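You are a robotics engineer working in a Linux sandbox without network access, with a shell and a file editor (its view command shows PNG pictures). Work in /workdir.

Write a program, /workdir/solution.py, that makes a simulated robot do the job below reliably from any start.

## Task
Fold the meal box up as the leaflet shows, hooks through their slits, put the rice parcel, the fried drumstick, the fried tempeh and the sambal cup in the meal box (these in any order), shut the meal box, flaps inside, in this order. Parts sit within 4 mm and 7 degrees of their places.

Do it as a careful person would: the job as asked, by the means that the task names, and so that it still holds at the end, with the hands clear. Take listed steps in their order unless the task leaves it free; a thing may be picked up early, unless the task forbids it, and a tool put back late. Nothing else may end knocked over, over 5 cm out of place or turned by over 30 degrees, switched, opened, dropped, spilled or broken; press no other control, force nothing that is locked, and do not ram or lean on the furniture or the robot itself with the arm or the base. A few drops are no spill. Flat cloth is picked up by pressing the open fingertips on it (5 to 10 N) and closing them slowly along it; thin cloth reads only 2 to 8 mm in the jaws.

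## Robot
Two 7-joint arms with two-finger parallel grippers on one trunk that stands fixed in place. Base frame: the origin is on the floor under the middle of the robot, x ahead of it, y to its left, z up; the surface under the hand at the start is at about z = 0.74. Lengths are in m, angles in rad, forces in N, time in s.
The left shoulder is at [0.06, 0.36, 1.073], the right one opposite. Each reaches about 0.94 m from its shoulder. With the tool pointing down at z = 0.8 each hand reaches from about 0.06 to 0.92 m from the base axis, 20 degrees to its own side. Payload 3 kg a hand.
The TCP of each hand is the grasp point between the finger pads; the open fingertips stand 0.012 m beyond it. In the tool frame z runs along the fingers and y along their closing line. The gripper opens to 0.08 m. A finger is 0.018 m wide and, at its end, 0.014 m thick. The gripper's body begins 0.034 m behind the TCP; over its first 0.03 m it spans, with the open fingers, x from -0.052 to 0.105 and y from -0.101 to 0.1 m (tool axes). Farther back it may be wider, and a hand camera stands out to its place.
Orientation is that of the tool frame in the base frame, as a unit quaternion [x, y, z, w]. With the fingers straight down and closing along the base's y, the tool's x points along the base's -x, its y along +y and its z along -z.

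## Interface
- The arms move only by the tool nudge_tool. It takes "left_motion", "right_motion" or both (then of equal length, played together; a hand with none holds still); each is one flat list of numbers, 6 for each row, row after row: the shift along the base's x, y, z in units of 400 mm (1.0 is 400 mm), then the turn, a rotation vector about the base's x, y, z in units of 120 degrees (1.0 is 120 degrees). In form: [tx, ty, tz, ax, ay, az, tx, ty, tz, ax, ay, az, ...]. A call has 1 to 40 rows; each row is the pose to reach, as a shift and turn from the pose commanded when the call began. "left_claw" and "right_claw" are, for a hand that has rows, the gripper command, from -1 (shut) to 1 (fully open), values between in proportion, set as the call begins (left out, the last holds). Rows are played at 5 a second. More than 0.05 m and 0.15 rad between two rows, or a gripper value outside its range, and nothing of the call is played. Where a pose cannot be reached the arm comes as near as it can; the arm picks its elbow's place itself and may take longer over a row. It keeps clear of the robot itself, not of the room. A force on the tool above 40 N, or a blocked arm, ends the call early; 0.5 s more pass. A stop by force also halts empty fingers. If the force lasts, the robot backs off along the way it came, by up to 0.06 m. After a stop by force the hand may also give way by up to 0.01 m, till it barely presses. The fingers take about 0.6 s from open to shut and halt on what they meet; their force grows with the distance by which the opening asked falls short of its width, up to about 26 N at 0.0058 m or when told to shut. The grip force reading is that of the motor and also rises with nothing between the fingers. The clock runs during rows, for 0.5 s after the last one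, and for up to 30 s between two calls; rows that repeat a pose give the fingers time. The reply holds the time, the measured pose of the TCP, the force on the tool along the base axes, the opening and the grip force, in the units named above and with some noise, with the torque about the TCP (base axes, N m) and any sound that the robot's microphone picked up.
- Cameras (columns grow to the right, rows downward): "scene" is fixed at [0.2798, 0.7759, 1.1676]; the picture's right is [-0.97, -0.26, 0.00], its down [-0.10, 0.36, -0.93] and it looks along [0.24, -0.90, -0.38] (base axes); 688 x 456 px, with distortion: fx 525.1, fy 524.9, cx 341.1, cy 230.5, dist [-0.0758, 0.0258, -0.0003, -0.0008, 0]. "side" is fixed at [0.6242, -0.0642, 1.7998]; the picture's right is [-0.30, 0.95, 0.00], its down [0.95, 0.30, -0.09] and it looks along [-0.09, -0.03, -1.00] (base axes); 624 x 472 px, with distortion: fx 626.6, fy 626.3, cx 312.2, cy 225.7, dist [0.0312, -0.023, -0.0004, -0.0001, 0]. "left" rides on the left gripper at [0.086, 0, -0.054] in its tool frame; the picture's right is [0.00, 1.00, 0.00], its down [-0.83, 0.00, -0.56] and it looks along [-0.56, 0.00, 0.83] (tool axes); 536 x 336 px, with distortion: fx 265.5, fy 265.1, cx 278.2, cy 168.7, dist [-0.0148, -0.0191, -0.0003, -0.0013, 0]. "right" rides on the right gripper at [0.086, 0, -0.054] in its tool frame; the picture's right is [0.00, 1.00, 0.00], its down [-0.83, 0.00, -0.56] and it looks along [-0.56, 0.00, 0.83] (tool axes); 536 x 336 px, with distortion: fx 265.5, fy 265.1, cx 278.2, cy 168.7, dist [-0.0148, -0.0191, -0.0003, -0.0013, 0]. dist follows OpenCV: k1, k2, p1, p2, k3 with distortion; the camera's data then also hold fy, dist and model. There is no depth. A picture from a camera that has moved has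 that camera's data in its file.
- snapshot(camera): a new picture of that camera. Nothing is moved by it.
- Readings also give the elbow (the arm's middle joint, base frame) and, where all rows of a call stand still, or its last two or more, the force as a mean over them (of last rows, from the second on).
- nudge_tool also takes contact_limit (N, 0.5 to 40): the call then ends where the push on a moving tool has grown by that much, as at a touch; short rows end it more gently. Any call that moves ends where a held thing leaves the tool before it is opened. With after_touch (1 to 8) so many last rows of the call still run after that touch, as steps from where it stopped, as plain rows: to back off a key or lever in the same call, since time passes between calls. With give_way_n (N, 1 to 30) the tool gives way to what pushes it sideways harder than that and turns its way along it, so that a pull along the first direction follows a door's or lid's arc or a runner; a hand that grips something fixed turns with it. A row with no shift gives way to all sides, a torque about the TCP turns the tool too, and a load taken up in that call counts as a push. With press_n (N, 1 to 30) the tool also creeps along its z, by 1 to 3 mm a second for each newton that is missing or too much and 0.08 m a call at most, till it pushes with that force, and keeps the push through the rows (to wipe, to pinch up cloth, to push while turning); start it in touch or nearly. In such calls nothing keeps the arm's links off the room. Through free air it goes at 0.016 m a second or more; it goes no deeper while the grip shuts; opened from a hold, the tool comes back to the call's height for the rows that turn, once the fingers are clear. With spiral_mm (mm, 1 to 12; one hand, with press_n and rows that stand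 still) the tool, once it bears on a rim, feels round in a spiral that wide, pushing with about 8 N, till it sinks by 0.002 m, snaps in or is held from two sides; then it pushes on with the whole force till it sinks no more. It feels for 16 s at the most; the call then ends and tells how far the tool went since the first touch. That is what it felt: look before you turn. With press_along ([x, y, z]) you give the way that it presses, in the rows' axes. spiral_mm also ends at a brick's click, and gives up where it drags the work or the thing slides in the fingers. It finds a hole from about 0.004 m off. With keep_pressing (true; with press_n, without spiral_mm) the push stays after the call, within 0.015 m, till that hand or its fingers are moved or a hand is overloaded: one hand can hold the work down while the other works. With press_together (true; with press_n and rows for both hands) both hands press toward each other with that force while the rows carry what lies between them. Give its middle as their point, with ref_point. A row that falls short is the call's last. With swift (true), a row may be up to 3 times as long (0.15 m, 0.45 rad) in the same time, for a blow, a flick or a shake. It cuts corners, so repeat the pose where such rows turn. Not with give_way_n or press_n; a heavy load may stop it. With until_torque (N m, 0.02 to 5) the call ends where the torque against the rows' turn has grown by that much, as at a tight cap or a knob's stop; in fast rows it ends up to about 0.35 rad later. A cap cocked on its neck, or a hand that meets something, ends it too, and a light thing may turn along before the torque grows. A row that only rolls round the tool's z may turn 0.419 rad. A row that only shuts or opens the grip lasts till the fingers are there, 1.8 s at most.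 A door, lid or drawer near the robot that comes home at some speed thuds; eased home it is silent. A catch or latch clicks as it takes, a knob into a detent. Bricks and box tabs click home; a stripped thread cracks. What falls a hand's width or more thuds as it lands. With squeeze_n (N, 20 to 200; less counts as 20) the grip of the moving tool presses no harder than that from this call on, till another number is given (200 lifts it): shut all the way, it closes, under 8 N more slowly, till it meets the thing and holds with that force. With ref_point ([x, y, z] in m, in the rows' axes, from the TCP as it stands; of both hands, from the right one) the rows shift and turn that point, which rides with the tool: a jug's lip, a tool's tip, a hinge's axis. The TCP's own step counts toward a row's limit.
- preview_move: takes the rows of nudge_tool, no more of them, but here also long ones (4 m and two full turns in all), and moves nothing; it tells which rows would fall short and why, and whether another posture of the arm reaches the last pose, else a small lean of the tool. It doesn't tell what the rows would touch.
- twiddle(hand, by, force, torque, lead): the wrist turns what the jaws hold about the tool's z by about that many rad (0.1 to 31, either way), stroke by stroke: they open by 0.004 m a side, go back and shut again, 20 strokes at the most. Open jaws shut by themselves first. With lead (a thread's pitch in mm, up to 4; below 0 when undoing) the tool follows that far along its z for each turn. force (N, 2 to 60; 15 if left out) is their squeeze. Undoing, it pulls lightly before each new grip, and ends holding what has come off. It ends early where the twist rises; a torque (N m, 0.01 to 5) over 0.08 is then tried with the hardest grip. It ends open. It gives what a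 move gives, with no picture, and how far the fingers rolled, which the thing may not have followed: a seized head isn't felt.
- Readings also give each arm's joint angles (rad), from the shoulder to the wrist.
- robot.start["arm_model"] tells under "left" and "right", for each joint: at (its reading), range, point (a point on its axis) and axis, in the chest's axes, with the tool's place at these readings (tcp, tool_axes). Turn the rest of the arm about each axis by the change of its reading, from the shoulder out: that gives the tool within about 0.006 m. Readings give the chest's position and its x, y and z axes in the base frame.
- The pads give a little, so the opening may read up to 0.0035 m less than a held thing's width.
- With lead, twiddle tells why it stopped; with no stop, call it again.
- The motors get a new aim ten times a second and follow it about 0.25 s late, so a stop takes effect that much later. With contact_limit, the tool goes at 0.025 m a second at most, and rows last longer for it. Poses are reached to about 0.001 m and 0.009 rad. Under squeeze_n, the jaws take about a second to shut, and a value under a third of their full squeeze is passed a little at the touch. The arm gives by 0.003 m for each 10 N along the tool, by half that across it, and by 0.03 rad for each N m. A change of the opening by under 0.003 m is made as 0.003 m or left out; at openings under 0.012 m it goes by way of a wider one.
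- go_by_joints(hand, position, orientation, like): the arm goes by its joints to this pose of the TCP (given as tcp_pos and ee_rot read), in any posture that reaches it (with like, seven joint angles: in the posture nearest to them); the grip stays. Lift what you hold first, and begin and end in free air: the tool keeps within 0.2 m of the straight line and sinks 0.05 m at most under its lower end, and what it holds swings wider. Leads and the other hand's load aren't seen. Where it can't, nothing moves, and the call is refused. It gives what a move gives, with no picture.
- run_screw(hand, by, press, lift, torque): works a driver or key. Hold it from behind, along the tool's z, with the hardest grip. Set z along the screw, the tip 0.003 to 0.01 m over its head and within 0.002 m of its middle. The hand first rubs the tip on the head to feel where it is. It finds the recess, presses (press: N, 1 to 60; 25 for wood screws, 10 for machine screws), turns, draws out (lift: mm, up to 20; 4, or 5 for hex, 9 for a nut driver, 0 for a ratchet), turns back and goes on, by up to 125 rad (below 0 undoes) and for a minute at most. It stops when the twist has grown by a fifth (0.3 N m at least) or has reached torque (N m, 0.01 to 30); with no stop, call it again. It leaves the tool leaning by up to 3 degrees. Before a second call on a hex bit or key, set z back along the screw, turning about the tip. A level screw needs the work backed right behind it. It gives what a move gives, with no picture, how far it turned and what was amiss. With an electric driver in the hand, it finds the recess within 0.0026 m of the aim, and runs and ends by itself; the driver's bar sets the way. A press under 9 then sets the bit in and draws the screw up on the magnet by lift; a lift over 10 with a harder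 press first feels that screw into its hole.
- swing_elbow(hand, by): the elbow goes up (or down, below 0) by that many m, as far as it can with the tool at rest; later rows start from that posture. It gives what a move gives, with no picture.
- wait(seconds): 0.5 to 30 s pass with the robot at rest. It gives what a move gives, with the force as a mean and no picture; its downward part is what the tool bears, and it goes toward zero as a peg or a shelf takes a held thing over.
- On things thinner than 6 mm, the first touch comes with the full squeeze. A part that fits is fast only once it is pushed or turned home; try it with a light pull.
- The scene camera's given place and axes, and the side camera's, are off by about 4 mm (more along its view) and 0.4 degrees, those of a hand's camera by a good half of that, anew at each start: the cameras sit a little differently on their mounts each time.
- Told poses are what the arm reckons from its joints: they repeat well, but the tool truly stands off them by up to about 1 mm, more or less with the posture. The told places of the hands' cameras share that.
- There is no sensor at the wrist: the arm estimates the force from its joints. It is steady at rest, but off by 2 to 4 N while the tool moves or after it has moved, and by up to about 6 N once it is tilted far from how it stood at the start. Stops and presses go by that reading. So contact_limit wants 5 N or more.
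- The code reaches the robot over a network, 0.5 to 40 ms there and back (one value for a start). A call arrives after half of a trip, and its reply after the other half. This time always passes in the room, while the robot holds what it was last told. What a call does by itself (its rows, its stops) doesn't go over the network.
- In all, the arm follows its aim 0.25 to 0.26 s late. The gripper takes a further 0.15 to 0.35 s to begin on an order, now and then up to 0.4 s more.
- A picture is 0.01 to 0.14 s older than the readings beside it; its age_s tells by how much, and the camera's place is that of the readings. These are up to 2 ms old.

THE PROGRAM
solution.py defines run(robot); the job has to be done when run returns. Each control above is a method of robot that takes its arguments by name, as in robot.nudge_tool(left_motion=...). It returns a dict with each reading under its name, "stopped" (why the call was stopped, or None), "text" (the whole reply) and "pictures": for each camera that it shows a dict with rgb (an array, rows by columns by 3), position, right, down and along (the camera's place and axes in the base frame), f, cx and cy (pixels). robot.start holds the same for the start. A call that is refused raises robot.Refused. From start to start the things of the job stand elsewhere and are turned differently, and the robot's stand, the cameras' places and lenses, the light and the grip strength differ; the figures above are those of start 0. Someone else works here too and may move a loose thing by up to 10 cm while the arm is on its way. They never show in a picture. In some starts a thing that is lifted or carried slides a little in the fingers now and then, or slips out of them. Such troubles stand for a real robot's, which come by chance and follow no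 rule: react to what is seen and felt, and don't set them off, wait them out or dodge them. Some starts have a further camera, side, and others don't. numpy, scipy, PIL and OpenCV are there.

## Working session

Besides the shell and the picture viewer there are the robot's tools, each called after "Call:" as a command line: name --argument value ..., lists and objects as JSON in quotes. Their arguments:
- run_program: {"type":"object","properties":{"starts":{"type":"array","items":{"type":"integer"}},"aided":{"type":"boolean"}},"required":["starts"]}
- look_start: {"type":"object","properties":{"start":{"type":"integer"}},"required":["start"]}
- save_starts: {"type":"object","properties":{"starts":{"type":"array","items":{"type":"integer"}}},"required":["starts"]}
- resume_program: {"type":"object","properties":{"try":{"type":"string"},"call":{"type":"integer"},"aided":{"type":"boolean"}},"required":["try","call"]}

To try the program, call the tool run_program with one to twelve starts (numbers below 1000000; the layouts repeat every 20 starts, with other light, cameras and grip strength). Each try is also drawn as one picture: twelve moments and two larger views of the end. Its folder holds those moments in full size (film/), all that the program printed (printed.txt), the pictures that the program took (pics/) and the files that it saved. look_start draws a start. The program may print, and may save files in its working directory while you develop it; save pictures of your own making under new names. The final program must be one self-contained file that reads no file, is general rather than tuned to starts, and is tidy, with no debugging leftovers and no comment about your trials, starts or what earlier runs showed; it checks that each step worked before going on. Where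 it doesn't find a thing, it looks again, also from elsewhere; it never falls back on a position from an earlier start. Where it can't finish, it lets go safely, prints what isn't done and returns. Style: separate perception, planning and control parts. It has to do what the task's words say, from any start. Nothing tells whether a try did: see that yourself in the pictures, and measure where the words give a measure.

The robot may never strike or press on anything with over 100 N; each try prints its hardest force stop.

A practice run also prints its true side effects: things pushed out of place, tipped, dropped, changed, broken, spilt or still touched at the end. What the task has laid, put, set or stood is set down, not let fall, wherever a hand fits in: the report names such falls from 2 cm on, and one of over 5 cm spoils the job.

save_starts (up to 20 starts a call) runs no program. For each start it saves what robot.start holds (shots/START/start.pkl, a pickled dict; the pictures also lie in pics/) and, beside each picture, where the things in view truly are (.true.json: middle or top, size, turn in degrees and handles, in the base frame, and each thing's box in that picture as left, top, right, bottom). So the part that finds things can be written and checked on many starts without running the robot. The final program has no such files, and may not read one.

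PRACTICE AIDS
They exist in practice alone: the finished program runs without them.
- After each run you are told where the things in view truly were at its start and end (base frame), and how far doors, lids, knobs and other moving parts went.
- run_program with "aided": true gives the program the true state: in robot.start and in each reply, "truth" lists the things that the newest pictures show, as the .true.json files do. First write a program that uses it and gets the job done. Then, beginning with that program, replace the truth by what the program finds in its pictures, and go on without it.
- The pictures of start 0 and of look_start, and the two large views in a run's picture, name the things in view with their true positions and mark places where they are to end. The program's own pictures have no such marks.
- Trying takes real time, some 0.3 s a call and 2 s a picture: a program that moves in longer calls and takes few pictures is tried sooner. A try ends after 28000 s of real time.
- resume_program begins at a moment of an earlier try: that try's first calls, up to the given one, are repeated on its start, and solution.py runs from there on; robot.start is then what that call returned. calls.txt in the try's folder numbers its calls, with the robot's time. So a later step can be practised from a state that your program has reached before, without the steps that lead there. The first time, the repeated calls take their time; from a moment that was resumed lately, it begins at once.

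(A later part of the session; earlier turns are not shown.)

```bash
cd /workdir && cat dev/job.py
```

```text
class Job:
    def __init__(self, robot):
        self.robot = robot
        self.arms = Arms(robot)
        self.holder = None

    def over(self, hand, pose, height=110):
        """Waypoints that take a hand up, across and down to pose."""
        return [self.arms.aim(hand).lifted_to(height), pose.lifted_to(height), pose.at(150)]

    def withdraw(self, *hands, height=200):
        if self.holder and self.holder[0] in hands:
            self.holder = None
        self.arms.move({hand: [self.arms.aim(hand).lifted_to(height - 90), lookout(hand, height)] for hand in hands})
        for hand in hands:
            self.arms.settle(hand)

    def hold(self, hand, y):
        """Pin the blank to the table with the open fingers of one hand."""
        if self.holder == (hand, y):
            return
        if self.holder:
            self.withdraw(-hand)
        pose = Pose((55 * hand, y, TIP + CARD), hand_axes(outward(hand), 4))
        self.arms.go(hand, *self.over(hand, pose.shifted(z=5), 25 if self.holder else 110),
                     pose.shifted(z=-8.5).at(12), gap=80)
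        self.holder = (hand, y)
        st(self.arms, 'hold', hand)  #DEV
        self.look(-hand)

    def feel_card(self, hand, crease):
        """Touch the card near its edge; returns how much higher the table is than the arm reckons."""
        out = crease.length - 5
        self.arms.go(hand, *self.over(hand, crease.edge(out, 5), 40), crease.edge(out, 0).at(8), gap=0)
        rise = self.arms.pose(hand).p[2] - crease.edge(out, CARD).p[2]
        self.arms.go(hand, crease.edge(out, 3.5).at(30), crease.edge(out + 9, 3.5).at(50))
        return rise

    def catch_edge(self, hand, crease, up):
        """Press the fingers against a panel's cut edge; returns the radius that keeps up this pressure."""
        start, end, aim = crease.length + 4, crease.length - 4, up
        for _ in range(4):
            self.arms.go(hand, crease.edge(start, up + 2).at(100), crease.edge(start, up).at(5),
                         crease.edge(start - 3, aim).at(8), crease.edge(end, aim).at(8))
            offset = self.arms.pose(hand).p - crease.edge(0, up).p
            met = offset @ crease.frame.R[:, 0]
            st(self.arms, f'caught up {up:.1f} aim {aim:.1f} du {met - crease.length:.1f}', hand)  #DEV
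            if offset[2] < 0.45 and met > end + 1:
                return met - 3.5
            aim -= np.clip(offset[2], 0.2, 0.8)
        raise Setback("the fingers do not catch the edge of the card")

    def prise(self, hand, crease, up, angle):
        """Lift a panel by friction on its cut edge."""
        radius = self.catch_edge(hand, crease, up)
        return [crease.edge(radius * cos(a), radius * sin(a) + up).at(25) for a in steps(0, angle, 7)[1:]]

    def loosen_wall(self, hand, crease):
        """Bend a wall up so that it springs back to where a finger fits under it."""
        way = self.prise(hand, crease, self.feel_card(hand, crease) + 0.4, 42)
        self.arms.go(hand, *way)
        st(self.arms, 'prised', hand)  #DEV
        assert np.linalg.norm(self.arms.pose(hand).p - self.arms.aim(hand).p) > 1.8  #DEV
        self.arms.go(hand, crease.edge(64, 36).at(100))
        st(self.arms, 'loose', hand)  #DEV

    def fold_side(self, hand):
        """Fold a side wall almost flat onto the floor, so that it springs back to upright."""
        self.hold(-hand, 40)
        crease = Crease(("side", hand), 0)
        self.loosen_wall(hand, crease)
        way = [crease.edge(63, 3)] + [crease.edge(58 * cos(a), 58 * sin(a) - 11) for a in steps(14, 90, 11)]
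        way += [crease.on_face(46, a) for a in (105, 120, 135, 150, 160, 164, TOP - 1, TOP)]
        self.arms.go(hand, *[pose.at(100) for pose in way])
        st(self.arms, 'top', hand)  #DEV
        self.arms.wait(DWELL)
        self.arms.go(hand, *[crease.on_face(46, a).at(100) for a in (150, 130, 110, 90, 75)], crease.edge(14, 75))
        st(self.arms, 'off', hand)  #DEV

    def fold_hook(self, hand, end):
        self.hold(-hand, 0)
        crease = Crease(("hook", hand, end), 76 * end, 18)
        self.rise = self.feel_card(hand, crease)
        shift = self.catch_edge(hand, crease, self.rise + 0.4) + 3.5 - crease.length
        way = [crease.edge(8 * cos(a) + shift, 8 * sin(a) + self.rise).at(10) for a in (15, 30, 45, 60)]
        way += [crease.edge(8 * cos(a) + shift, 8 * sin(a) + self.rise + 1, 18 * (180 - a) / 120).at(12)
                for a in (75, 90, 105, 120, 135, 150, 160, 168, 176)]
        self.arms.go(hand, *way)
        st(self.arms, 'hook', hand)  #DEV
        self.arms.go(hand, crease.edge(-6, 25, 0).at(60))
        st(self.arms, 'off', hand)  #DEV

    def bend_back_tab(self, hand):
        self.hold(-hand, 56)
        crease = Crease(("tab", hand, BACK), 88)
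        self.arms.go(hand, *self.over(hand, crease.edge(45, 5), 40), gap=0)
        way = self.prise(hand, crease, self.rise + 0.4, 84)
        self.arms.go(hand, *way, *[crease.on_face(30, a).at(60) for a in (100, 112, 120, 125)])
        st(self.arms, 'tab', hand)  #DEV
        self.arms.go(hand, *[crease.on_face(30, a) for a in (110, 90, 70, 55)], crease.edge(42, 42).at(100))
        st(self.arms, 'off', hand)  #DEV

    def break_crease(self, hand, name, place, lean=15):
        """Start the fold of a flap of the lid, which hangs over the table's edge."""
        self.hold(-hand, 56)
        crease = Crease(name, place, lean)
        self.arms.go(hand, *self.over(hand, crease.edge(crease.length + 12, -8), 90), gap=0)
        radius, rim = crease.length - 3, 9 * sin(lean)
        way = [crease.edge(radius * cos(a) + rim, radius * sin(a) - 8).at(12) for a in steps(0, 72, 8)]
        self.arms.go(hand, way[0])
        st(self.arms, f'{name} met', hand)  #DEV
        self.arms.go(hand, *way[1:])
        st(self.arms, 'top', hand)  #DEV
        self.arms.go(hand, crease.edge(crease.length + 10, radius - 8).at(60))
        st(self.arms, 'off', hand)  #DEV

    def press_home(self, hand, pose_at):
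        """Push a tab deeper, a millimetre at a time, till its hook clicks."""
        for deeper in range(1, 6):
            st(self.arms, f'deeper {deeper - 1}', hand, -hand)  #DEV
            if self.arms.clicks:
                break
            self.arms.go(hand, pose_at(deeper).at(20))
        assert self.arms.clicks  #DEV
        return self.arms.clicks > 0

    def close_front_corner(self, hand, first):
        self.hold(-hand, 56)
        slack = 0.3 if first else 3
        if first:
            self.arms.go(hand, Pose((120, -110, 130), hand_axes(90)))
            self.loosen_wall(hand, Crease(("wall", FRONT), 40 * hand, 0, 1))
            crease = Crease(("wall", FRONT), 87.3 * hand, -10, 1)
            way = [crease.edge(62, 36).at(60), crease.edge(62, 3).at(100)]
            way += [crease.edge(58 * cos(a) + 1, 58 * sin(a) - 11).at(100) for a in steps(14, 88, 11)]
            self.arms.go(hand, *way, gap=60)
            st(self.arms, 'raised', hand)  #DEV
        else:
            self.arms.go(hand, *self.over(hand, corner_pose(hand, 0, slack).shifted(y=-12)), gap=60)
        self.arms.clicks = 0
        self.arms.go(hand, *[corner_pose(hand, a, slack).at(40) for a in (0, 15, 30, 45, 60, 70, 78, 84, 90)])
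        self.press_home(hand, lambda deeper: corner_pose(hand, 90, slack, deeper))
        self.arms.go(hand, corner_pose(hand, 90, slack).shifted(15 * hand, -15).at(50))
        st(self.arms, 'released', hand)  #DEV

    def close_first_back_corner(self, hand):
        """Roll the box onto its back wall with one hand, and press the far tab home with the other."""
        grip = tipping_pose(hand, 0)
        self.arms.go(hand, grip.lifted_to(130), grip.shifted(z=35), grip.at(50), gap=30)
        self.arms.go(hand, gap=0)
        st(self.arms, f'pinched {self.arms.gap(hand)}', hand)  #DEV
        self.arms.go(hand, *[tipping_pose(hand, a).at(100) for a in steps(0, 90, 6)])
        self.snap(-hand)
        st(self.arms, 'tipped', hand)  #DEV
        self.arms.go(-hand, *self.over(-hand, tipped_tab_pose(-hand, -35)), gap=80)
        self.arms.clicks = 0
        self.arms.go(-hand, tipped_tab_pose(-hand, 0).at(30))
        self.press_home(-hand, lambda deeper: tipped_tab_pose(-hand, deeper))
        self.arms.go(-hand, tipped_tab_pose(-hand, -35).at(100), lookout(-hand, 260))
        self.snap(-hand)
        self.arms.go(hand, *[tipping_pose(hand, a).at(100) for a in steps(90, 0, 6)])
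        st(self.arms, 'untipped', hand)  #DEV
        self.arms.go(hand, gap=20)
        self.arms.go(hand, grip.shifted(y=-15, z=30).at(100), grip.shifted(80 * hand, -15, 60), lookout(hand, 260))
        self.arms.settle(hand)

    def grip_front_wall(self, hand):
        pose = Pose((45 * hand, -58, 54), hand_axes(outward(hand), 12))
        self.arms.go(hand, pose.shifted(110 * hand, -15, 70), pose.shifted(0, -15, 50), pose.shifted(z=25), pose.at(100), gap=30)
        self.arms.go(hand, gap=0)
        st(self.arms, f'gripped {self.arms.gap(hand)}', hand)  #DEV

    def release_front_wall(self, hand):
        self.arms.go(hand, gap=20)
        pose = self.arms.aim(hand)
        self.arms.go(hand, pose.shifted(z=25).at(100), pose.shifted(0, -15, 50), pose.shifted(110 * hand, -15, 70),
                     lookout(hand, 260))

    def close_upright_tab(self, hand, end):
        self.arms.go(hand, *self.over(hand, upright_tab_pose(hand, end, -35)), gap=20)
        self.arms.clicks = 0
        self.arms.go(hand, upright_tab_pose(hand, end, 0).at(30))
        self.press_home(hand, lambda deeper: upright_tab_pose(hand, end, deeper))
        self.arms.go(hand, upright_tab_pose(hand, end, -40).at(100), lookout(hand, 260))

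    def turn_box(self, hand):
        """Turn the box round by a side wall, so that the forearms need not pass over its lid."""
        grip = Pose((87.5 * hand, -25, 57), hand_axes(-90))
        self.arms.go(hand, grip.shifted(80 * hand, -15, 100), grip.shifted(z=30), grip.at(80), gap=20)
        self.arms.go(hand, gap=0)
        st(self.arms, f'pinched {self.arms.gap(hand)}', hand)  #DEV
        way = [flat_pose(0, 0, 2, a * hand) @ grip for a in steps(0, 180, 8)]
        self.arms.go(hand, *way, way[-1].shifted(z=-2))
        self.arms.frame = self.arms.frame @ flat_pose(0, 0, 0, 180)
        st(self.arms, 'turned', hand)  #DEV
        self.arms.go(hand, gap=20)
        self.arms.go(hand, grip.shifted(z=30).at(100), grip.shifted(0, -15, 60), Pose((-200 * hand, -40, 160), grip.R))

    def crease_tuck_flap(self, hand):
        side = -hand
        grip = tuck_grip_pose(side, 0, 0)
        self.arms.go(hand, grip.shifted(z=50), grip.at(100), gap=30)
        self.arms.go(hand, gap=0)
        st(self.arms, f'pinched {self.arms.gap(hand)}', hand)  #DEV
        way = [tuck_grip_pose(side, 0, a) for a in steps(0, 90, 8)]
        self.arms.go(hand, *way)
        st(self.arms, 'rolled', hand); js(self.arms)  #DEV
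        self.arms.go(hand, *way[:5:-1], tuck_grip_pose(side, 0, 40))
        self.arms.go(hand, gap=30)
        self.arms.go(hand, self.arms.aim(hand) @ Pose((0, 0, -45)), lookout(side, 260))
        st(self.arms, 'off', hand)  #DEV
        self.arms.settle(hand)

    def lower_wings(self, lid):
        """Squeeze both wings in, and swing the lid down till they are between the side walls."""
        def both(*stages, speed, **options):
            self.arms.move({hand: [wing_pose(-hand, *stage).at(speed) for stage in stages] for hand in HANDS}, **options)
            st(self.arms, f'wings {vec(*stages[-1])} {self.arms.gap(1):.1f} {self.arms.gap(-1):.1f}', 1, -1)  #DEV
        both((lid, -45, 4, 24), speed=FAST, gaps={LEFT: 0, RIGHT: 0})
        both((lid, -25, 4, 24), speed=30, gaps={LEFT: 24, RIGHT: 24})
        both((lid, -16, 4, 24), (lid, -11, 10, 24), (lid, -4, 13, 24), (lid, 1, 13, 24), (lid, 5.5, 15, 24), speed=20)
        both(*[(lid + (38 - lid) * t, 5.5, 15 - 2.6 * t, 24 + 26 * t) for t in steps(0, 1, 0.25)], speed=50)
        both(*[(angle, 5.5, 12.4, 50) for angle in steps(44, 61, 6)], speed=40); js(self.arms)
        self.snap('scene')  #DEV

    def leave_wing(self, hand):
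        self.arms.go(hand, self.arms.aim(hand).shifted(-55 * hand).at(60))
        st(self.arms, 'left wing', hand)  #DEV

    def bend_lid(self, hand):
        way = [lid_push_pose(-hand, lid, 106).at(70) for lid in steps(-6, 66, 7)]
        self.arms.go(hand, way[0].shifted(z=65), *way, gap=0)
        st(self.arms, 'lid bent', hand)  #DEV
        self.arms.go(hand, *[pose.at(150) for pose in way[:3:-1]], way[4].shifted(z=65), lookout(-hand, 260))

    def back_box(self, hand):
        side = -hand
        pose = backing_pose(side, 12)
        self.arms.go(hand, pose.shifted(190 * side, 0, 130), pose.shifted(150 * side, 0, 40), pose,
                     backing_pose(side, 0).at(30), gap=0)
        st(self.arms, 'backing', hand); js(self.arms)  #DEV

    def stop_backing(self, hand):
        side = -hand
        pose = backing_pose(side, 12)
        self.arms.go(hand, pose.at(60), pose.shifted(150 * side, 0, 40), pose.shifted(190 * side, 0, 130))

    def tuck_in(self, hand):
        def go(*stages, speed=30):
            self.arms.go(hand, *[tucking_pose(-hand, *stage).at(speed) for stage in stages])
            st(self.arms, f'tuck {stages[-1]}', hand, -hand)  #DEV
        self.arms.go(-hand, *[wing_pose(hand, 61, 5.5 - 2 * t, 12.4 + 4.4 * t, 50, 30 * t) for t in steps(0, 1, 0.25)])
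        st(self.arms, 'twisted', -hand); js(self.arms)  #DEV
        self.leave_wing(hand)
        start = tucking_pose(-hand, 60, -86, 105)
        self.arms.go(hand, *self.over(hand, start.shifted(z=12), 165), start.at(30), gap=74)
        st(self.arms, 'on lid', hand)  #DEV
        self.leave_wing(-hand)
        go((68, -92, 87))
        self.back_box(-hand)
        go((68, -74, 87), (68, -71, 80))
        go((68, -64.5, 72.5), (68, -56, 67), (68, -49, 65)); js(self.arms)
        self.snap('scene', hand)  #DEV
        go((73, -50.5, 63), (77, -53, 62), (79, -55, 62))
        go((80, -64, 62))
        self.stop_backing(-hand)
        go((85, -64, 62))
        go((88, -64, 62))
        go((90, -64, 61), speed=10)
        go((92, -64, 60), speed=10)
```

```bash
cd /workdir && cat dev/dbg.py dev/x1.py dev/x2.py dev/x3.py dev/x4.py dev/mk.py; cat dev/L
```

```text
np.set_printoptions(precision=1, suppress=True, linewidth=200)
LOG=open('log.txt','w')
def log(*a):
    print(*a,file=LOG); LOG.flush()
SH={'meal box':'box','left wall':'LW','right wall':'RW','front wall':'FW','back wall':'BW','lid':'LID','tuck flap':'TF','left lid wing':'LWG','right lid wing':'RWG'}
for a in('front','back'):
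    for b in('left','right'):
        SH[f'{a} {b} corner tab']=(a[0]+b[0]).upper()+'T'; SH[f'{a} {b} hook']=(a[0]+b[0]).upper()+'H'
def truth(r): return {SH.get(t['name'].replace('meal box ',''),t['name']):t for t in r.get('truth',[])}
SEEN={}
JL=open('joints.txt','w')
SL=open('state.txt','w')
def pz(P): return (P.p.tolist(),P.R.tolist())
def restore(J):
    A=J.arms; mk=lambda t:Pose(t[0],np.array(t[1]))
    A.commanded={h:mk(t) for h,t in RESUME['cmd'].items()}; A.frame=mk(RESUME['frame'])
def trace_reply(A):
    print(repr(dict(t=A.reading['time'],cmd={h:pz(p) for h,p in A.commanded.items()},frame=pz(A.frame))),file=SL); SL.flush()
def trace_text(A):
    print(A.reading['time'],*[A.reading[n+k] for n in HANDS.values() for k in('_joint angles','_elbow')],file=JL); JL.flush()
    for l in A.reading['text'].split('\n'):
        if (not l.startswith(('time','left','right','chest')) or ':' not in l or ' hand ' in l) and 'stops so far' not in l: log('   !!',l[:150])
def st(A,tag,*hs):
    T=truth(A.reading); b=T.get('box')
    new={k:T[k]['now'] for k in sorted(T) if abs(T[k].get('now',0)-SEEN.get(k,0))>0.7}
    log(tag,A.reading['time'],*[f"{HANDS[h][0]}{A.pose(h).p-A.aim(h).p} F{(A.read(h,'contact_force')@A.frame.R).round()}" for h in hs],
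        f"| {A.frame.inverse().apply(1000*vec(*b['centre'])).round()} {wrap(b['yaw']-A.frame.yaw):.0f} t{b['tilt']}" if b else '',' '.join(f"{k}={v:g}" for k,v in new.items()))
    SEEN.update(new)
def js(A): log([(A.reading[n+'_joint angles'],A.reading[n+'_elbow']) for n in HANDS.values()])
def snap(self,*cams):
    for c in cams: r=self.robot.snapshot(camera=HANDS.get(c,c))
    return r
def look(self,*cams):
    T=truth(self.snap(*cams)); b=T['box']; yaw=b['yaw']
    ax=[heading(T[k]['axis'])-o for k,o in(('LW',90),('RW',-90),('FW',180),('BW',0),('LID',0)) if k in T]
    if ax: yaw+=wrap(ax[0]-yaw)*0.8
    self.arms.frame=flat_pose(b['centre'][0]*1000,b['centre'][1]*1000,740,yaw)
    self.arms.reading['truth']=list(T.values()); st(self.arms,f'look {self.arms.frame.p} {yaw:.1f}')
Job.snap=snap; Job.look=look
def drag(J,X,Y):
    A=J.arms
    for k in range(4):
        F=A.frame; dy=wrap(90-F.yaw)
        if np.hypot(F.p[0]-X,F.p[1]-Y)<6 and abs(dy)<3: break
        h=1 if F.p[1]+Y>0 else -1
        mid=F@Pose((0,30,0),hand_axes(90+dy/2))
        g=Pose((0,30,5),hand_axes(90 if abs(wrist_turn(h,mid))<90 else 270))
        A.go(h,*J.over(h,g.shifted(z=14)),g.at(12),gap=80); st(A,'press',h)
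        way=[(F.inverse()@flat_pose(*(F.p+(vec(X,Y,740)-F.p)*t),F.yaw+dy*t)@g).at(40) for t in np.linspace(0,1,int(abs(dy)/5)+2)[1:]]
        A.go(h,*way); st(A,'dragged',h)
        J.withdraw(1,-1,height=260); J.look(1,-1)
def run(robot):
    global TOP,DWELL
    k=which_start(robot); TOP,DWELL={0:(168,0.8),1:(166,1),10:(169,0.5)}[k]
    J=Job(robot); A=J.arms; J.look('scene')
    A.frame=flat_pose(*A.frame.p,90); J.withdraw(1,-1,height=260); J.look(1,-1)
    drag(J,*{0:(505,0),1:(490,-70),10:(550,-80)}[k])
    def see(h): J.withdraw(h); J.look(h)
    for h in (1,-1): J.fold_side(h); see(h)
    for h in (-1,1):
        for e in (-1,1): J.fold_hook(h,e)
        see(h); J.break_crease(h,('wing',h),{0:190,1:175,10:170}[k]); J.bend_back_tab(h); see(h)
    J.break_crease(1,'tuck',40); see(1)
    J.close_front_corner(1,True); see(1)
    J.close_front_corner(-1,False); J.withdraw(1,-1); J.look(1,-1)
    h=1 if k==0 else -1
    J.close_first_back_corner(h); J.look(-h,h)
    J.grip_front_wall(-h); J.look(h); J.close_upright_tab(h,BACK); J.look(h)
    J.lay_lid_back(h,-48); J.release_front_wall(-h); J.look(1); J.look(-1); J.look('scene')
def js(A): log([(A.reading[n+'_joint angles'],A.reading[n+'_elbow']) for n in HANDS.values()])
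def run(robot):
    J=Job(robot); A=J.arms; A.frame=flat_pose(512,0,740,89.5)
    A.commanded[-1]=A.frame@A.aim(-1).shifted(-.3,.3,-8.8); A.commanded[1]=A.frame@A.aim(1).shifted(.2,-.6,-.5); J.holder=(-1,56); J.rise=.3
    def see(h): J.withdraw(h); J.look(h); js(A)
    J.close_front_corner(1,True); see(1)
    J.close_front_corner(-1,False); J.withdraw(1,-1); J.look(1,-1)
    h=1
    J.close_first_back_corner(h); J.look(-h,h); js(A)
    J.grip_front_wall(-h); J.look(h); J.close_upright_tab(h,BACK); J.look(h)
    J.release_front_wall(-h); J.look(1); J.look(-1); J.look('scene')
def thing(J,name,cam='scene'):
    t=truth(J.snap(cam))[name]; P=flat_pose(*(1000*vec(*t['centre'])),t['yaw']); Q=J.arms.frame.inverse()@P
    log('   ',name,Q.p,round(Q.yaw),t.get('tilt')); return Q
def food(A):
    for k,t in truth(A.reading).items():
        if k.split()[0] in('rice','fried','sambal'):
            Q=A.frame.inverse()@flat_pose(*(1000*vec(*t['centre'])),t['yaw'])
            if abs(Q.p[0])<100: log('     ',k,Q.p,round(Q.yaw),t.get('tilt'))
def tips(x,y,z,psi=0): return Pose((x,y,z+TIP),hand_axes(-90+psi))
def put(J,h,name,width,off,zt,x,y,psi=0,sym=2,squeeze=6,rot=0):
    A=J.arms; Q=thing(J,name)
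    A.go(h,Pose((Q.p[0]+h*40,Q.p[1],200),hand_axes(outward(-h),30)),gap=80); Q=thing(J,name,h)
    c=[flat_pose(Q.p[0],Q.p[1],4,Q.yaw+rot+k*360/sym)@tips(0,off,zt) for k in range(sym)]
    g=min(c,key=lambda g:abs(wrist_turn(h,A.frame@g))); log('wrist',wrist_turn(h,A.frame@g))
    A.go(h,g.shifted(z=200),g.shifted(z=60),gap=min(80,width+20)); J.snap(h); A.go(h,g.at(80))
    A.wait(.5); f0=A.read(h,'contact_force')
    A.go(h,gap=width-squeeze); log('grip',A.gap(h),A.read(h,'grasp_force'))
    A.go(h,g.shifted(z=100).at(100)); A.wait(.5); log('lift',A.gap(h),A.read(h,'grasp_force'),A.read(h,'contact_force')-f0); thing(J,name,h)
    p=tips(x,y,max(13.5,zt+2),psi)
    A.go(h,Pose((-h*230,0,120),p.R),p.shifted(z=95)); J.snap(h); A.go(h,p.at(50)); st(A,'down',h); food(A)
    A.go(h,gap=width+4); A.go(h,p.shifted(z=60).at(80)); st(A,'up',h); food(A)
def shove(J,h,a,b):
    A=J.arms; A.go(h,tips(*a,73),gap=0); A.go(h,tips(*a,14).at(80),tips(*b,14).at(20)); st(A,'shoved',h)
    A.go(h,tips(*b,14).shifted(*(vec(*a)-b)*.1),tips(*b,73).at(80)); food(A)
def leave(J,h):
    A=J.arms; A.go(h,tips(-h*210,-10,150),lookout(-h,260)); A.settle(h); J.look(h); food(A)
def run(robot):
    J=Job(robot); A=J.arms; restore(J)
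    A.go(-1,lookout(-1,260).shifted(-160)); J.turn_box(1); leave(J,1); A.go(1,lookout(-1,260).shifted(-160))
    put(J,-1,'rice parcel',56,-12,12,29,3,squeeze=56); shove(J,-1,(-20,3),(7,3)); leave(J,-1); A.go(-1,lookout(1,260).shifted(160))
    put(J,1,'fried drumstick',42,8,10,-36,5,sym=1,squeeze=42); shove(J,1,(6,3),(-22,3)); leave(J,1)
    put(J,1,'fried tempeh',34,0,8,-12,-28,rot=90,squeeze=34); shove(J,1,(-8,-47),(-8,-10)) if 0 else 0; leave(J,1); A.go(1,lookout(-1,260).shifted(-160))
    put(J,-1,'sambal cup',43,0,12,60,-130,sym=6,squeeze=43); leave(J,-1)
def away(J):
    J.arms.move({h:[J.arms.aim(h).lifted_to(170),lookout(-h,260)] for h in HANDS})
    for h in HANDS: J.arms.settle(h)
    J.look(1,-1)
def run(robot):
    J=Job(robot); A=J.arms; restore(J); J.snap('scene')
    J.lower_wings(31.5); J.tuck_in(-1); away(J); A.wait(5); J.look('scene')
#!/usr/bin/env python3
"""mk.py files... : concatenates into solution.py, adds which_start(robot) for experiments"""
import sys,glob,json,re
F={}
for f in glob.glob('/workdir/shots/*/pics/000_scene.json'):
    F[int(f.split('/')[-3])]=json.load(open(f))['position']
src=''.join(open('/workdir/dev/'+f).read()+'\n' for f in sys.argv[1:] if '@' not in f)
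for f in sys.argv[1:]:
    if '@' in f:   # run@time : restores commanded poses, prints the call to resume at
        r,t=f.split('@'); t=float(t); d=glob.glob(f'/workdir/runs/{r}*')[0]
        S=[s for s in map(eval,open(d+'/state.txt')) if s['t']<=t+.06][-1]; src+=f'\nRESUME={S!r}\n'
        print('resume',d,[l for l in open(d+'/calls.txt') if l[0].isdigit() and float(l.split()[1])<=t+.06][-1])
if 'which_start' in src:
    src+=f"\n_FP={F}\ndef which_start(robot):\n    p=robot.start['pictures']['scene']['position']\n    return min(_FP,key=lambda k:np.linalg.norm(p-_FP[k]))\n"
compile(src,'solution.py','exec')
open('/workdir/solution.py','w').write(src)
#!/bin/bash
date; for d in $(ls -d /workdir/runs/* | tail -${1:-1}); do echo == $d; cat $d/log.txt; done
```

```bash
cd /workdir; cat dev/vt.py dev/util.py dev/fake.py dev/clear.py dev/kin.py; cat tmp/v1.py tmp/v2.py
```

```text
import time,pickle
for f in('geo','see','plan','util'): exec(compile(open(f'/workdir/dev/{f}.py').read(),f'/workdir/dev/{f}.py','exec'))
np.set_printoptions(precision=1,suppress=True,linewidth=200)
CAM=Pose((86,0,-54),np.column_stack([(0,1,0),(-.829,0,-.559),(-.559,0,.829)]))
FLAT={n:0 for n in PANELS}
def mkview(p,hand,mounts,gap=80):
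    told=Pose(1000*np.array(p['position']),np.column_stack([p[a] for a in('right','down','along')])); tcp=told@CAM.inverse()
    return View(hand,p,mounts,[tcp.apply(b) for b in hand_blocks(gap,False)])
def draw(v,box,s=2,crop=True):
    im=cv2.resize(np.clip(v.rgb*(0.6+0.6*v.clear[...,None]),0,255).astype('u1'),None,fx=s,fy=s,interpolation=cv2.INTER_CUBIC); e=Edges(v,box)
    for p,k in zip(e.pixel,e.support()): cv2.circle(im,tuple(np.round(((p+.5)*s-.5)*16).astype(int).tolist()),14,(0,255,0) if k>0 else (255,0,0),-1,cv2.LINE_AA,4)
    if crop and len(e.pixel):
        lo=np.maximum(0,(e.pixel.min(0)-25)*s).astype(int); hi=((e.pixel.max(0)+25)*s).astype(int); im=im[lo[1]:hi[1],lo[0]:hi[0]]
    return im
import json,glob,numpy as np,cv2,os,sys
from PIL import Image
def load(f):
    d=json.load(open(f[:-4]+'.json')); d={k:(np.array(v,float) if isinstance(v,list) else v) for k,v in d.items()}
    d['rgb']=np.array(Image.open(f).convert('RGB')); return d
def project(p,P):
    P=np.asarray(P,float)-p['position']
    z=P@p['along']; x=P@p['right']/z; y=P@p['down']/z
    k1,k2,p1,p2,k3=p.get('dist',np.zeros(5)); r2=x*x+y*y; k=1+k1*r2+k2*r2**2+k3*r2**3
    u=x*k+2*p1*x*y+p2*(r2+2*x*x); v=y*k+p1*(r2+2*y*y)+2*p2*x*y
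    bad=(z<=0.005)|(r2>2.2)
    return np.stack([np.where(bad,-1e4,u*p['f']+p['cx']),np.where(bad,-1e4,v*p.get('fy',p['f'])+p['cy'])],-1)
def montage(fs,out='tmp/a.png',cols=3,scale=1,crop=None):
    ims=[np.array(Image.open(f).convert('RGB')) if isinstance(f,str) else f for f in fs]
    if crop: ims=[i[crop[1]:crop[3],crop[0]:crop[2]] for i in ims]
    ims=[cv2.resize(i,None,fx=scale,fy=scale,interpolation=cv2.INTER_CUBIC if scale>=1 else cv2.INTER_AREA) for i in ims]
    h=max(i.shape[0] for i in ims);w=max(i.shape[1] for i in ims);cols=min(cols,len(ims))
    M=np.zeros((h*((len(ims)+cols-1)//cols),w*cols,3),np.uint8)
    for k,i in enumerate(ims):
        if isinstance(fs[k],str): cv2.putText(i,os.path.basename(fs[k])[:-4],(3,14),0,0.5,(255,255,0),1)
        M[h*(k//cols):h*(k//cols)+i.shape[0],w*(k%cols):w*(k%cols)+i.shape[1]]=i
    Image.fromarray(M).save(out)
def lastrun(k=1): return sorted(glob.glob('/workdir/runs/*'),key=lambda f:int(os.path.basename(f).split('_')[0]))[-k]
"""dry run of solution.py with an ideal robot (no physics)"""
import pickle,sys,json,numpy as np,os,importlib.util
from scipy.spatial.transform import Rotation as Rot
class Fake:
    class Refused(Exception): pass
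    def __init__(s,k):
        s.start=pickle.load(open(f'/workdir/shots/{k}/start.pkl','rb')); s.s=dict(s.start); s.n=0;s.pics=0
        s.s['truth']=json.load(open(f'/workdir/shots/{k}/pics/000_scene.true.json'))['things']; s.s['text']='time: 0'
    def wait(s,seconds): s.s['time']+=seconds; return dict(s.s)
    def snapshot(s,camera): s.pics+=1; return dict(s.s)
    def nudge_tool(s,**a):
        s.n+=1
        for h in('left','right'):
            if h+'_motion' not in a: continue
            r=np.reshape(a[h+'_motion'],(-1,6)); assert len(r)<=40
            P=np.vstack([np.zeros(3),r[:,:3]*.4]); R=Rot.from_rotvec(np.vstack([np.zeros(3),r[:,3:]*np.radians(120)]))
            assert np.linalg.norm(np.diff(P,axis=0),axis=1).max()<=.05 and (R[1:]*R[:-1].inv()).magnitude().max()<=.15
            s.s[h+'_tcp_pos']=list(s.s[h+'_tcp_pos']+P[-1]); s.s[h+'_ee_rot']=list((R[-1]*Rot.from_quat(s.s[h+'_ee_rot'])).as_quat())
            if h+'_claw' in a: s.s[h+'_finger_gap']=.04*(a[h+'_claw']+1)
        s.s['time']=round(s.s['time']+len(r)/5+.5,1); return dict(s.s)
if __name__=='__main__':
    os.chdir('/workdir/tmp'); sys.path.insert(0,'/workdir'); import solution
    f=Fake(int(sys.argv[1])); solution.run(f); print('calls',f.n,'pics',f.pics,'time',f.s['time'])
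"""hand/panel clearances"""
import numpy as np
from scipy.spatial import ConvexHull
exec(open('/workdir/dev/geo.py').read()+open('/workdir/dev/plan.py').read())
def slab(rows): return np.array([(x,y,12-h) for h,x0,x1,y0,y1 in rows for x in(x0,x1) for y in(y0,y1)],float)
def hand_parts(gap):
    g=gap/2; P={}
    for s in(1,-1):
        P[f'tip{s}']=slab([(0,-9,9,s*g,s*(g+14)),(18,-9,9,s*g,s*(g+16))])
        P[f'fin{s}']=slab([(18,-10.5,10.5,s*g,s*(g+17)),(33,-10.5,10.5,s*g,s*(g+26)),(46,-10.5,10.5,s*g,s*(g+26))])
    P['palm']=slab([(45.5,-16,16,-95,95),(52,-19.5,19.5,-98,98),(60,-21,21,-101,101),(100,-29,29,-101,101),(115,-31,31,-85,85)])
    P['bulge']=slab([(57.5,-52.5,0,-16,16),(92,-52.5,0,-16,16)])
    P['cam']=slab([(59,84,94,-13,13),(76,70,107,-13,13),(92,78,100,-13,13)])
    P['rod']=slab([(66,78,86,-7,7),(80,10,86,-7,7),(100,10,30,-7,7)])
    P['link7']=np.array([(44*cos(a),44*sin(a),12-h) for a in range(0,360,30) for h in(112,210)])
    return P
def panel_pts(angles,step=2):
    out={}
    for n,T in panel_poses(angles).items():
        o=PANELS[n].outline; lo,hi=o.min(0),o.max(0)
        g=np.array([(x,y) for x in np.arange(lo[0],hi[0],step) for y in np.arange(lo[1],hi[1],step) if cv2.pointPolygonTest(o.astype('f4'),(x,y),False)>=0]+[a+(b-a)*t for a,b in zip(o,np.roll(o,1,0)) for t in np.linspace(0,1,80)])
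        out[n]=T.apply(np.c_[g,np.full(len(g),.75)])
    return out
def dist(hull,pts):
    e=ConvexHull(hull).equations; return (pts@e[:,:3].T+e[:,3]).max(1).min()
def check(tag,pose,gap,angles,box=Pose(),other=None,lim=6):
    r=[]; PP=panel_pts(angles)
    for k,h in hand_parts(gap).items():
        h=pose.apply(h)
        if not k.startswith(('tip','fin')) and h[:,2].min()<42: r.append(f'{k}-z {h[:,2].min():.0f}')
        for n,p in PP.items():
            d=dist(h,box.apply(p))-.75
            if d<lim: r.append(f'{k}-{n} {d:.1f}')
        if other:
            for k2,h2 in hand_parts(other[1]).items():
                h2=other[0].apply(h2); d=dist((h[:,None]-h2[None]).reshape(-1,3),np.zeros((1,3)))
                if d<lim+4: r.append(f'{k}-OTHER{k2} {d:.1f}')
    print(tag,'; '.join(r))
import pickle,numpy as np
from scipy.spatial.transform import Rotation
AM=pickle.load(open('/workdir/shots/0/start.pkl','rb'))['arm_model']
def fk(hand,q):
    m=AM['left' if hand==1 else 'right']; R=np.eye(3); t=np.zeros(3); P=[];Ax=[]
    for p,a,d in zip(np.array(m['point']),np.array(m['axis']),q-np.array(m['at'])):
        P.append(R@p+t); Ax.append(R@a); r=Rotation.from_rotvec(a*d).as_matrix(); t=R@(p-r@p)+t; R=R@r
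    tcp=R@m['tcp']+t; J=np.array([np.r_[np.cross(a,tcp-p),a] for p,a in zip(P,Ax)]).T
    return (tcp+(0,0,1.0731))*1000,R@np.array(m['tool_axes']).T,J,(np.array(P)+(0,0,1.0731))*1000
LIM=np.array(AM['left']['range'])
def ik(hand,pose,q,fix=None,n=60):
    q=np.array(q,float)
    for _ in range(n):
        p,R,J,P=fk(hand,q); e=np.r_[(pose.p-p)/1000,Rotation.from_matrix(pose.R@R.T).as_rotvec()]
        if np.abs(e).max()<1e-4: return q
        if fix is not None: J[:,fix]=0
        d=J.T@np.linalg.solve(J@J.T+1e-4*np.eye(6),e); q+=d*min(1,.3/np.abs(d).max())
    return None
exec(open('/workdir/dev/vt.py').read())
ims=[]
for k in range(20):
    s=pickle.load(open(f'/workdir/shots/{k}/start.pkl','rb')); M={1:Pose(),-1:Pose()}
    V=[mkview(s['pictures'][n],h,M) for h,n in HANDS.items()]
    b=[t for t in json.load(open(f'/workdir/shots/{k}/pics/000_scene.true.json'))['things'] if t['name']=='meal box'][0]
    t=time.time(); B=search_box(V,Box(flat_pose(600,0,740,0),FLAT),300,180); t1=time.time(); B=fit_box(V,B,mounts=M)
    print(k,B.frame.p[:2]-1000*vec(*b['centre'][:2]),round(wrap(B.frame.yaw-b['yaw']),1),round(agreement(V,B),2),round(t1-t,1),round(time.time()-t1,1))
    if k in(2,11,14): ims+=[draw(v,B,1.5,False) for v in V]
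montage(ims,cols=2)
exec(open('/workdir/dev/vt.py').read())
def A(**k):
    a=dict(FLAT)
    for s in(1,-1):
        a['side',s]=90;a['wing',s]=k.get('wing',34);a['wall',s]=90
        for e in(1,-1): a['tab',s,e]=88;a['hook',s,e]=88
    a['lid']=k.get('lid',0);a['tuck']=k.get('tuck',0); return a
half={**A(),('wall',1):0,('tab',1,1):62,('tab',-1,1):62,('tab',-1,-1):0}
T=[('023_start0',['149_right'],(512,0,89.5),half,[('wall',-1),('tab',-1,-1),('tab',-1,1),('side',-1),('hook',-1,-1),('wing',-1)]),
('023_start0',['184_left','185_right'],(509,2,90),A(),[('wall',-1),('wall',1),'lid',('tab',-1,-1),('tab',-1,1),('tab',1,1),('tab',1,-1),('wing',-1)]),
('033_start0',['324_left','325_right'],(516,5,-89.5),A(lid=30,tuck=30,wing=40),['lid','tuck',('wing',1),('wing',-1)]),
('038_start0',['340_left','341_right'],(515,2,-88.9),A(lid=85,tuck=90,wing=90),['lid','tuck',('wing',1),('wing',-1)])]
ims=[]
for r,ps,(x,y,w),a,cr in T:
    M={1:Pose(),-1:Pose()}; V=[mkview(load(f'runs/{r}/pics/{p}.png'),1 if 'left' in p else -1,M,80 if '149' in p or '341' in p else 20) for p in ps]
    t=time.time(); B=search_box(V,Box(flat_pose(x+50,y-60,740,w+10),a),120,30); t1=time.time(); print(B.frame.p); B=fit_box(V,B)
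    for c in cr: B=scan_crease(V,B,c,-10,110)
    t2=time.time(); s=[round(B.angles[c]) for c in cr]; B=fit_box(V,B,cr)
    print(r,B.frame.p[:2]-(x,y),round(wrap(B.frame.yaw-w),1),round(agreement(V,B),2),s,{c:round(B.angles[c],1) for c in cr},vec(t1-t,t2-t1,time.time()-t2))
    ims+=[draw(v,B,2.2) for v in V[:2 if r[2]=='3' and len(ims)<4 else 1]]
montage(ims,cols=3)
```

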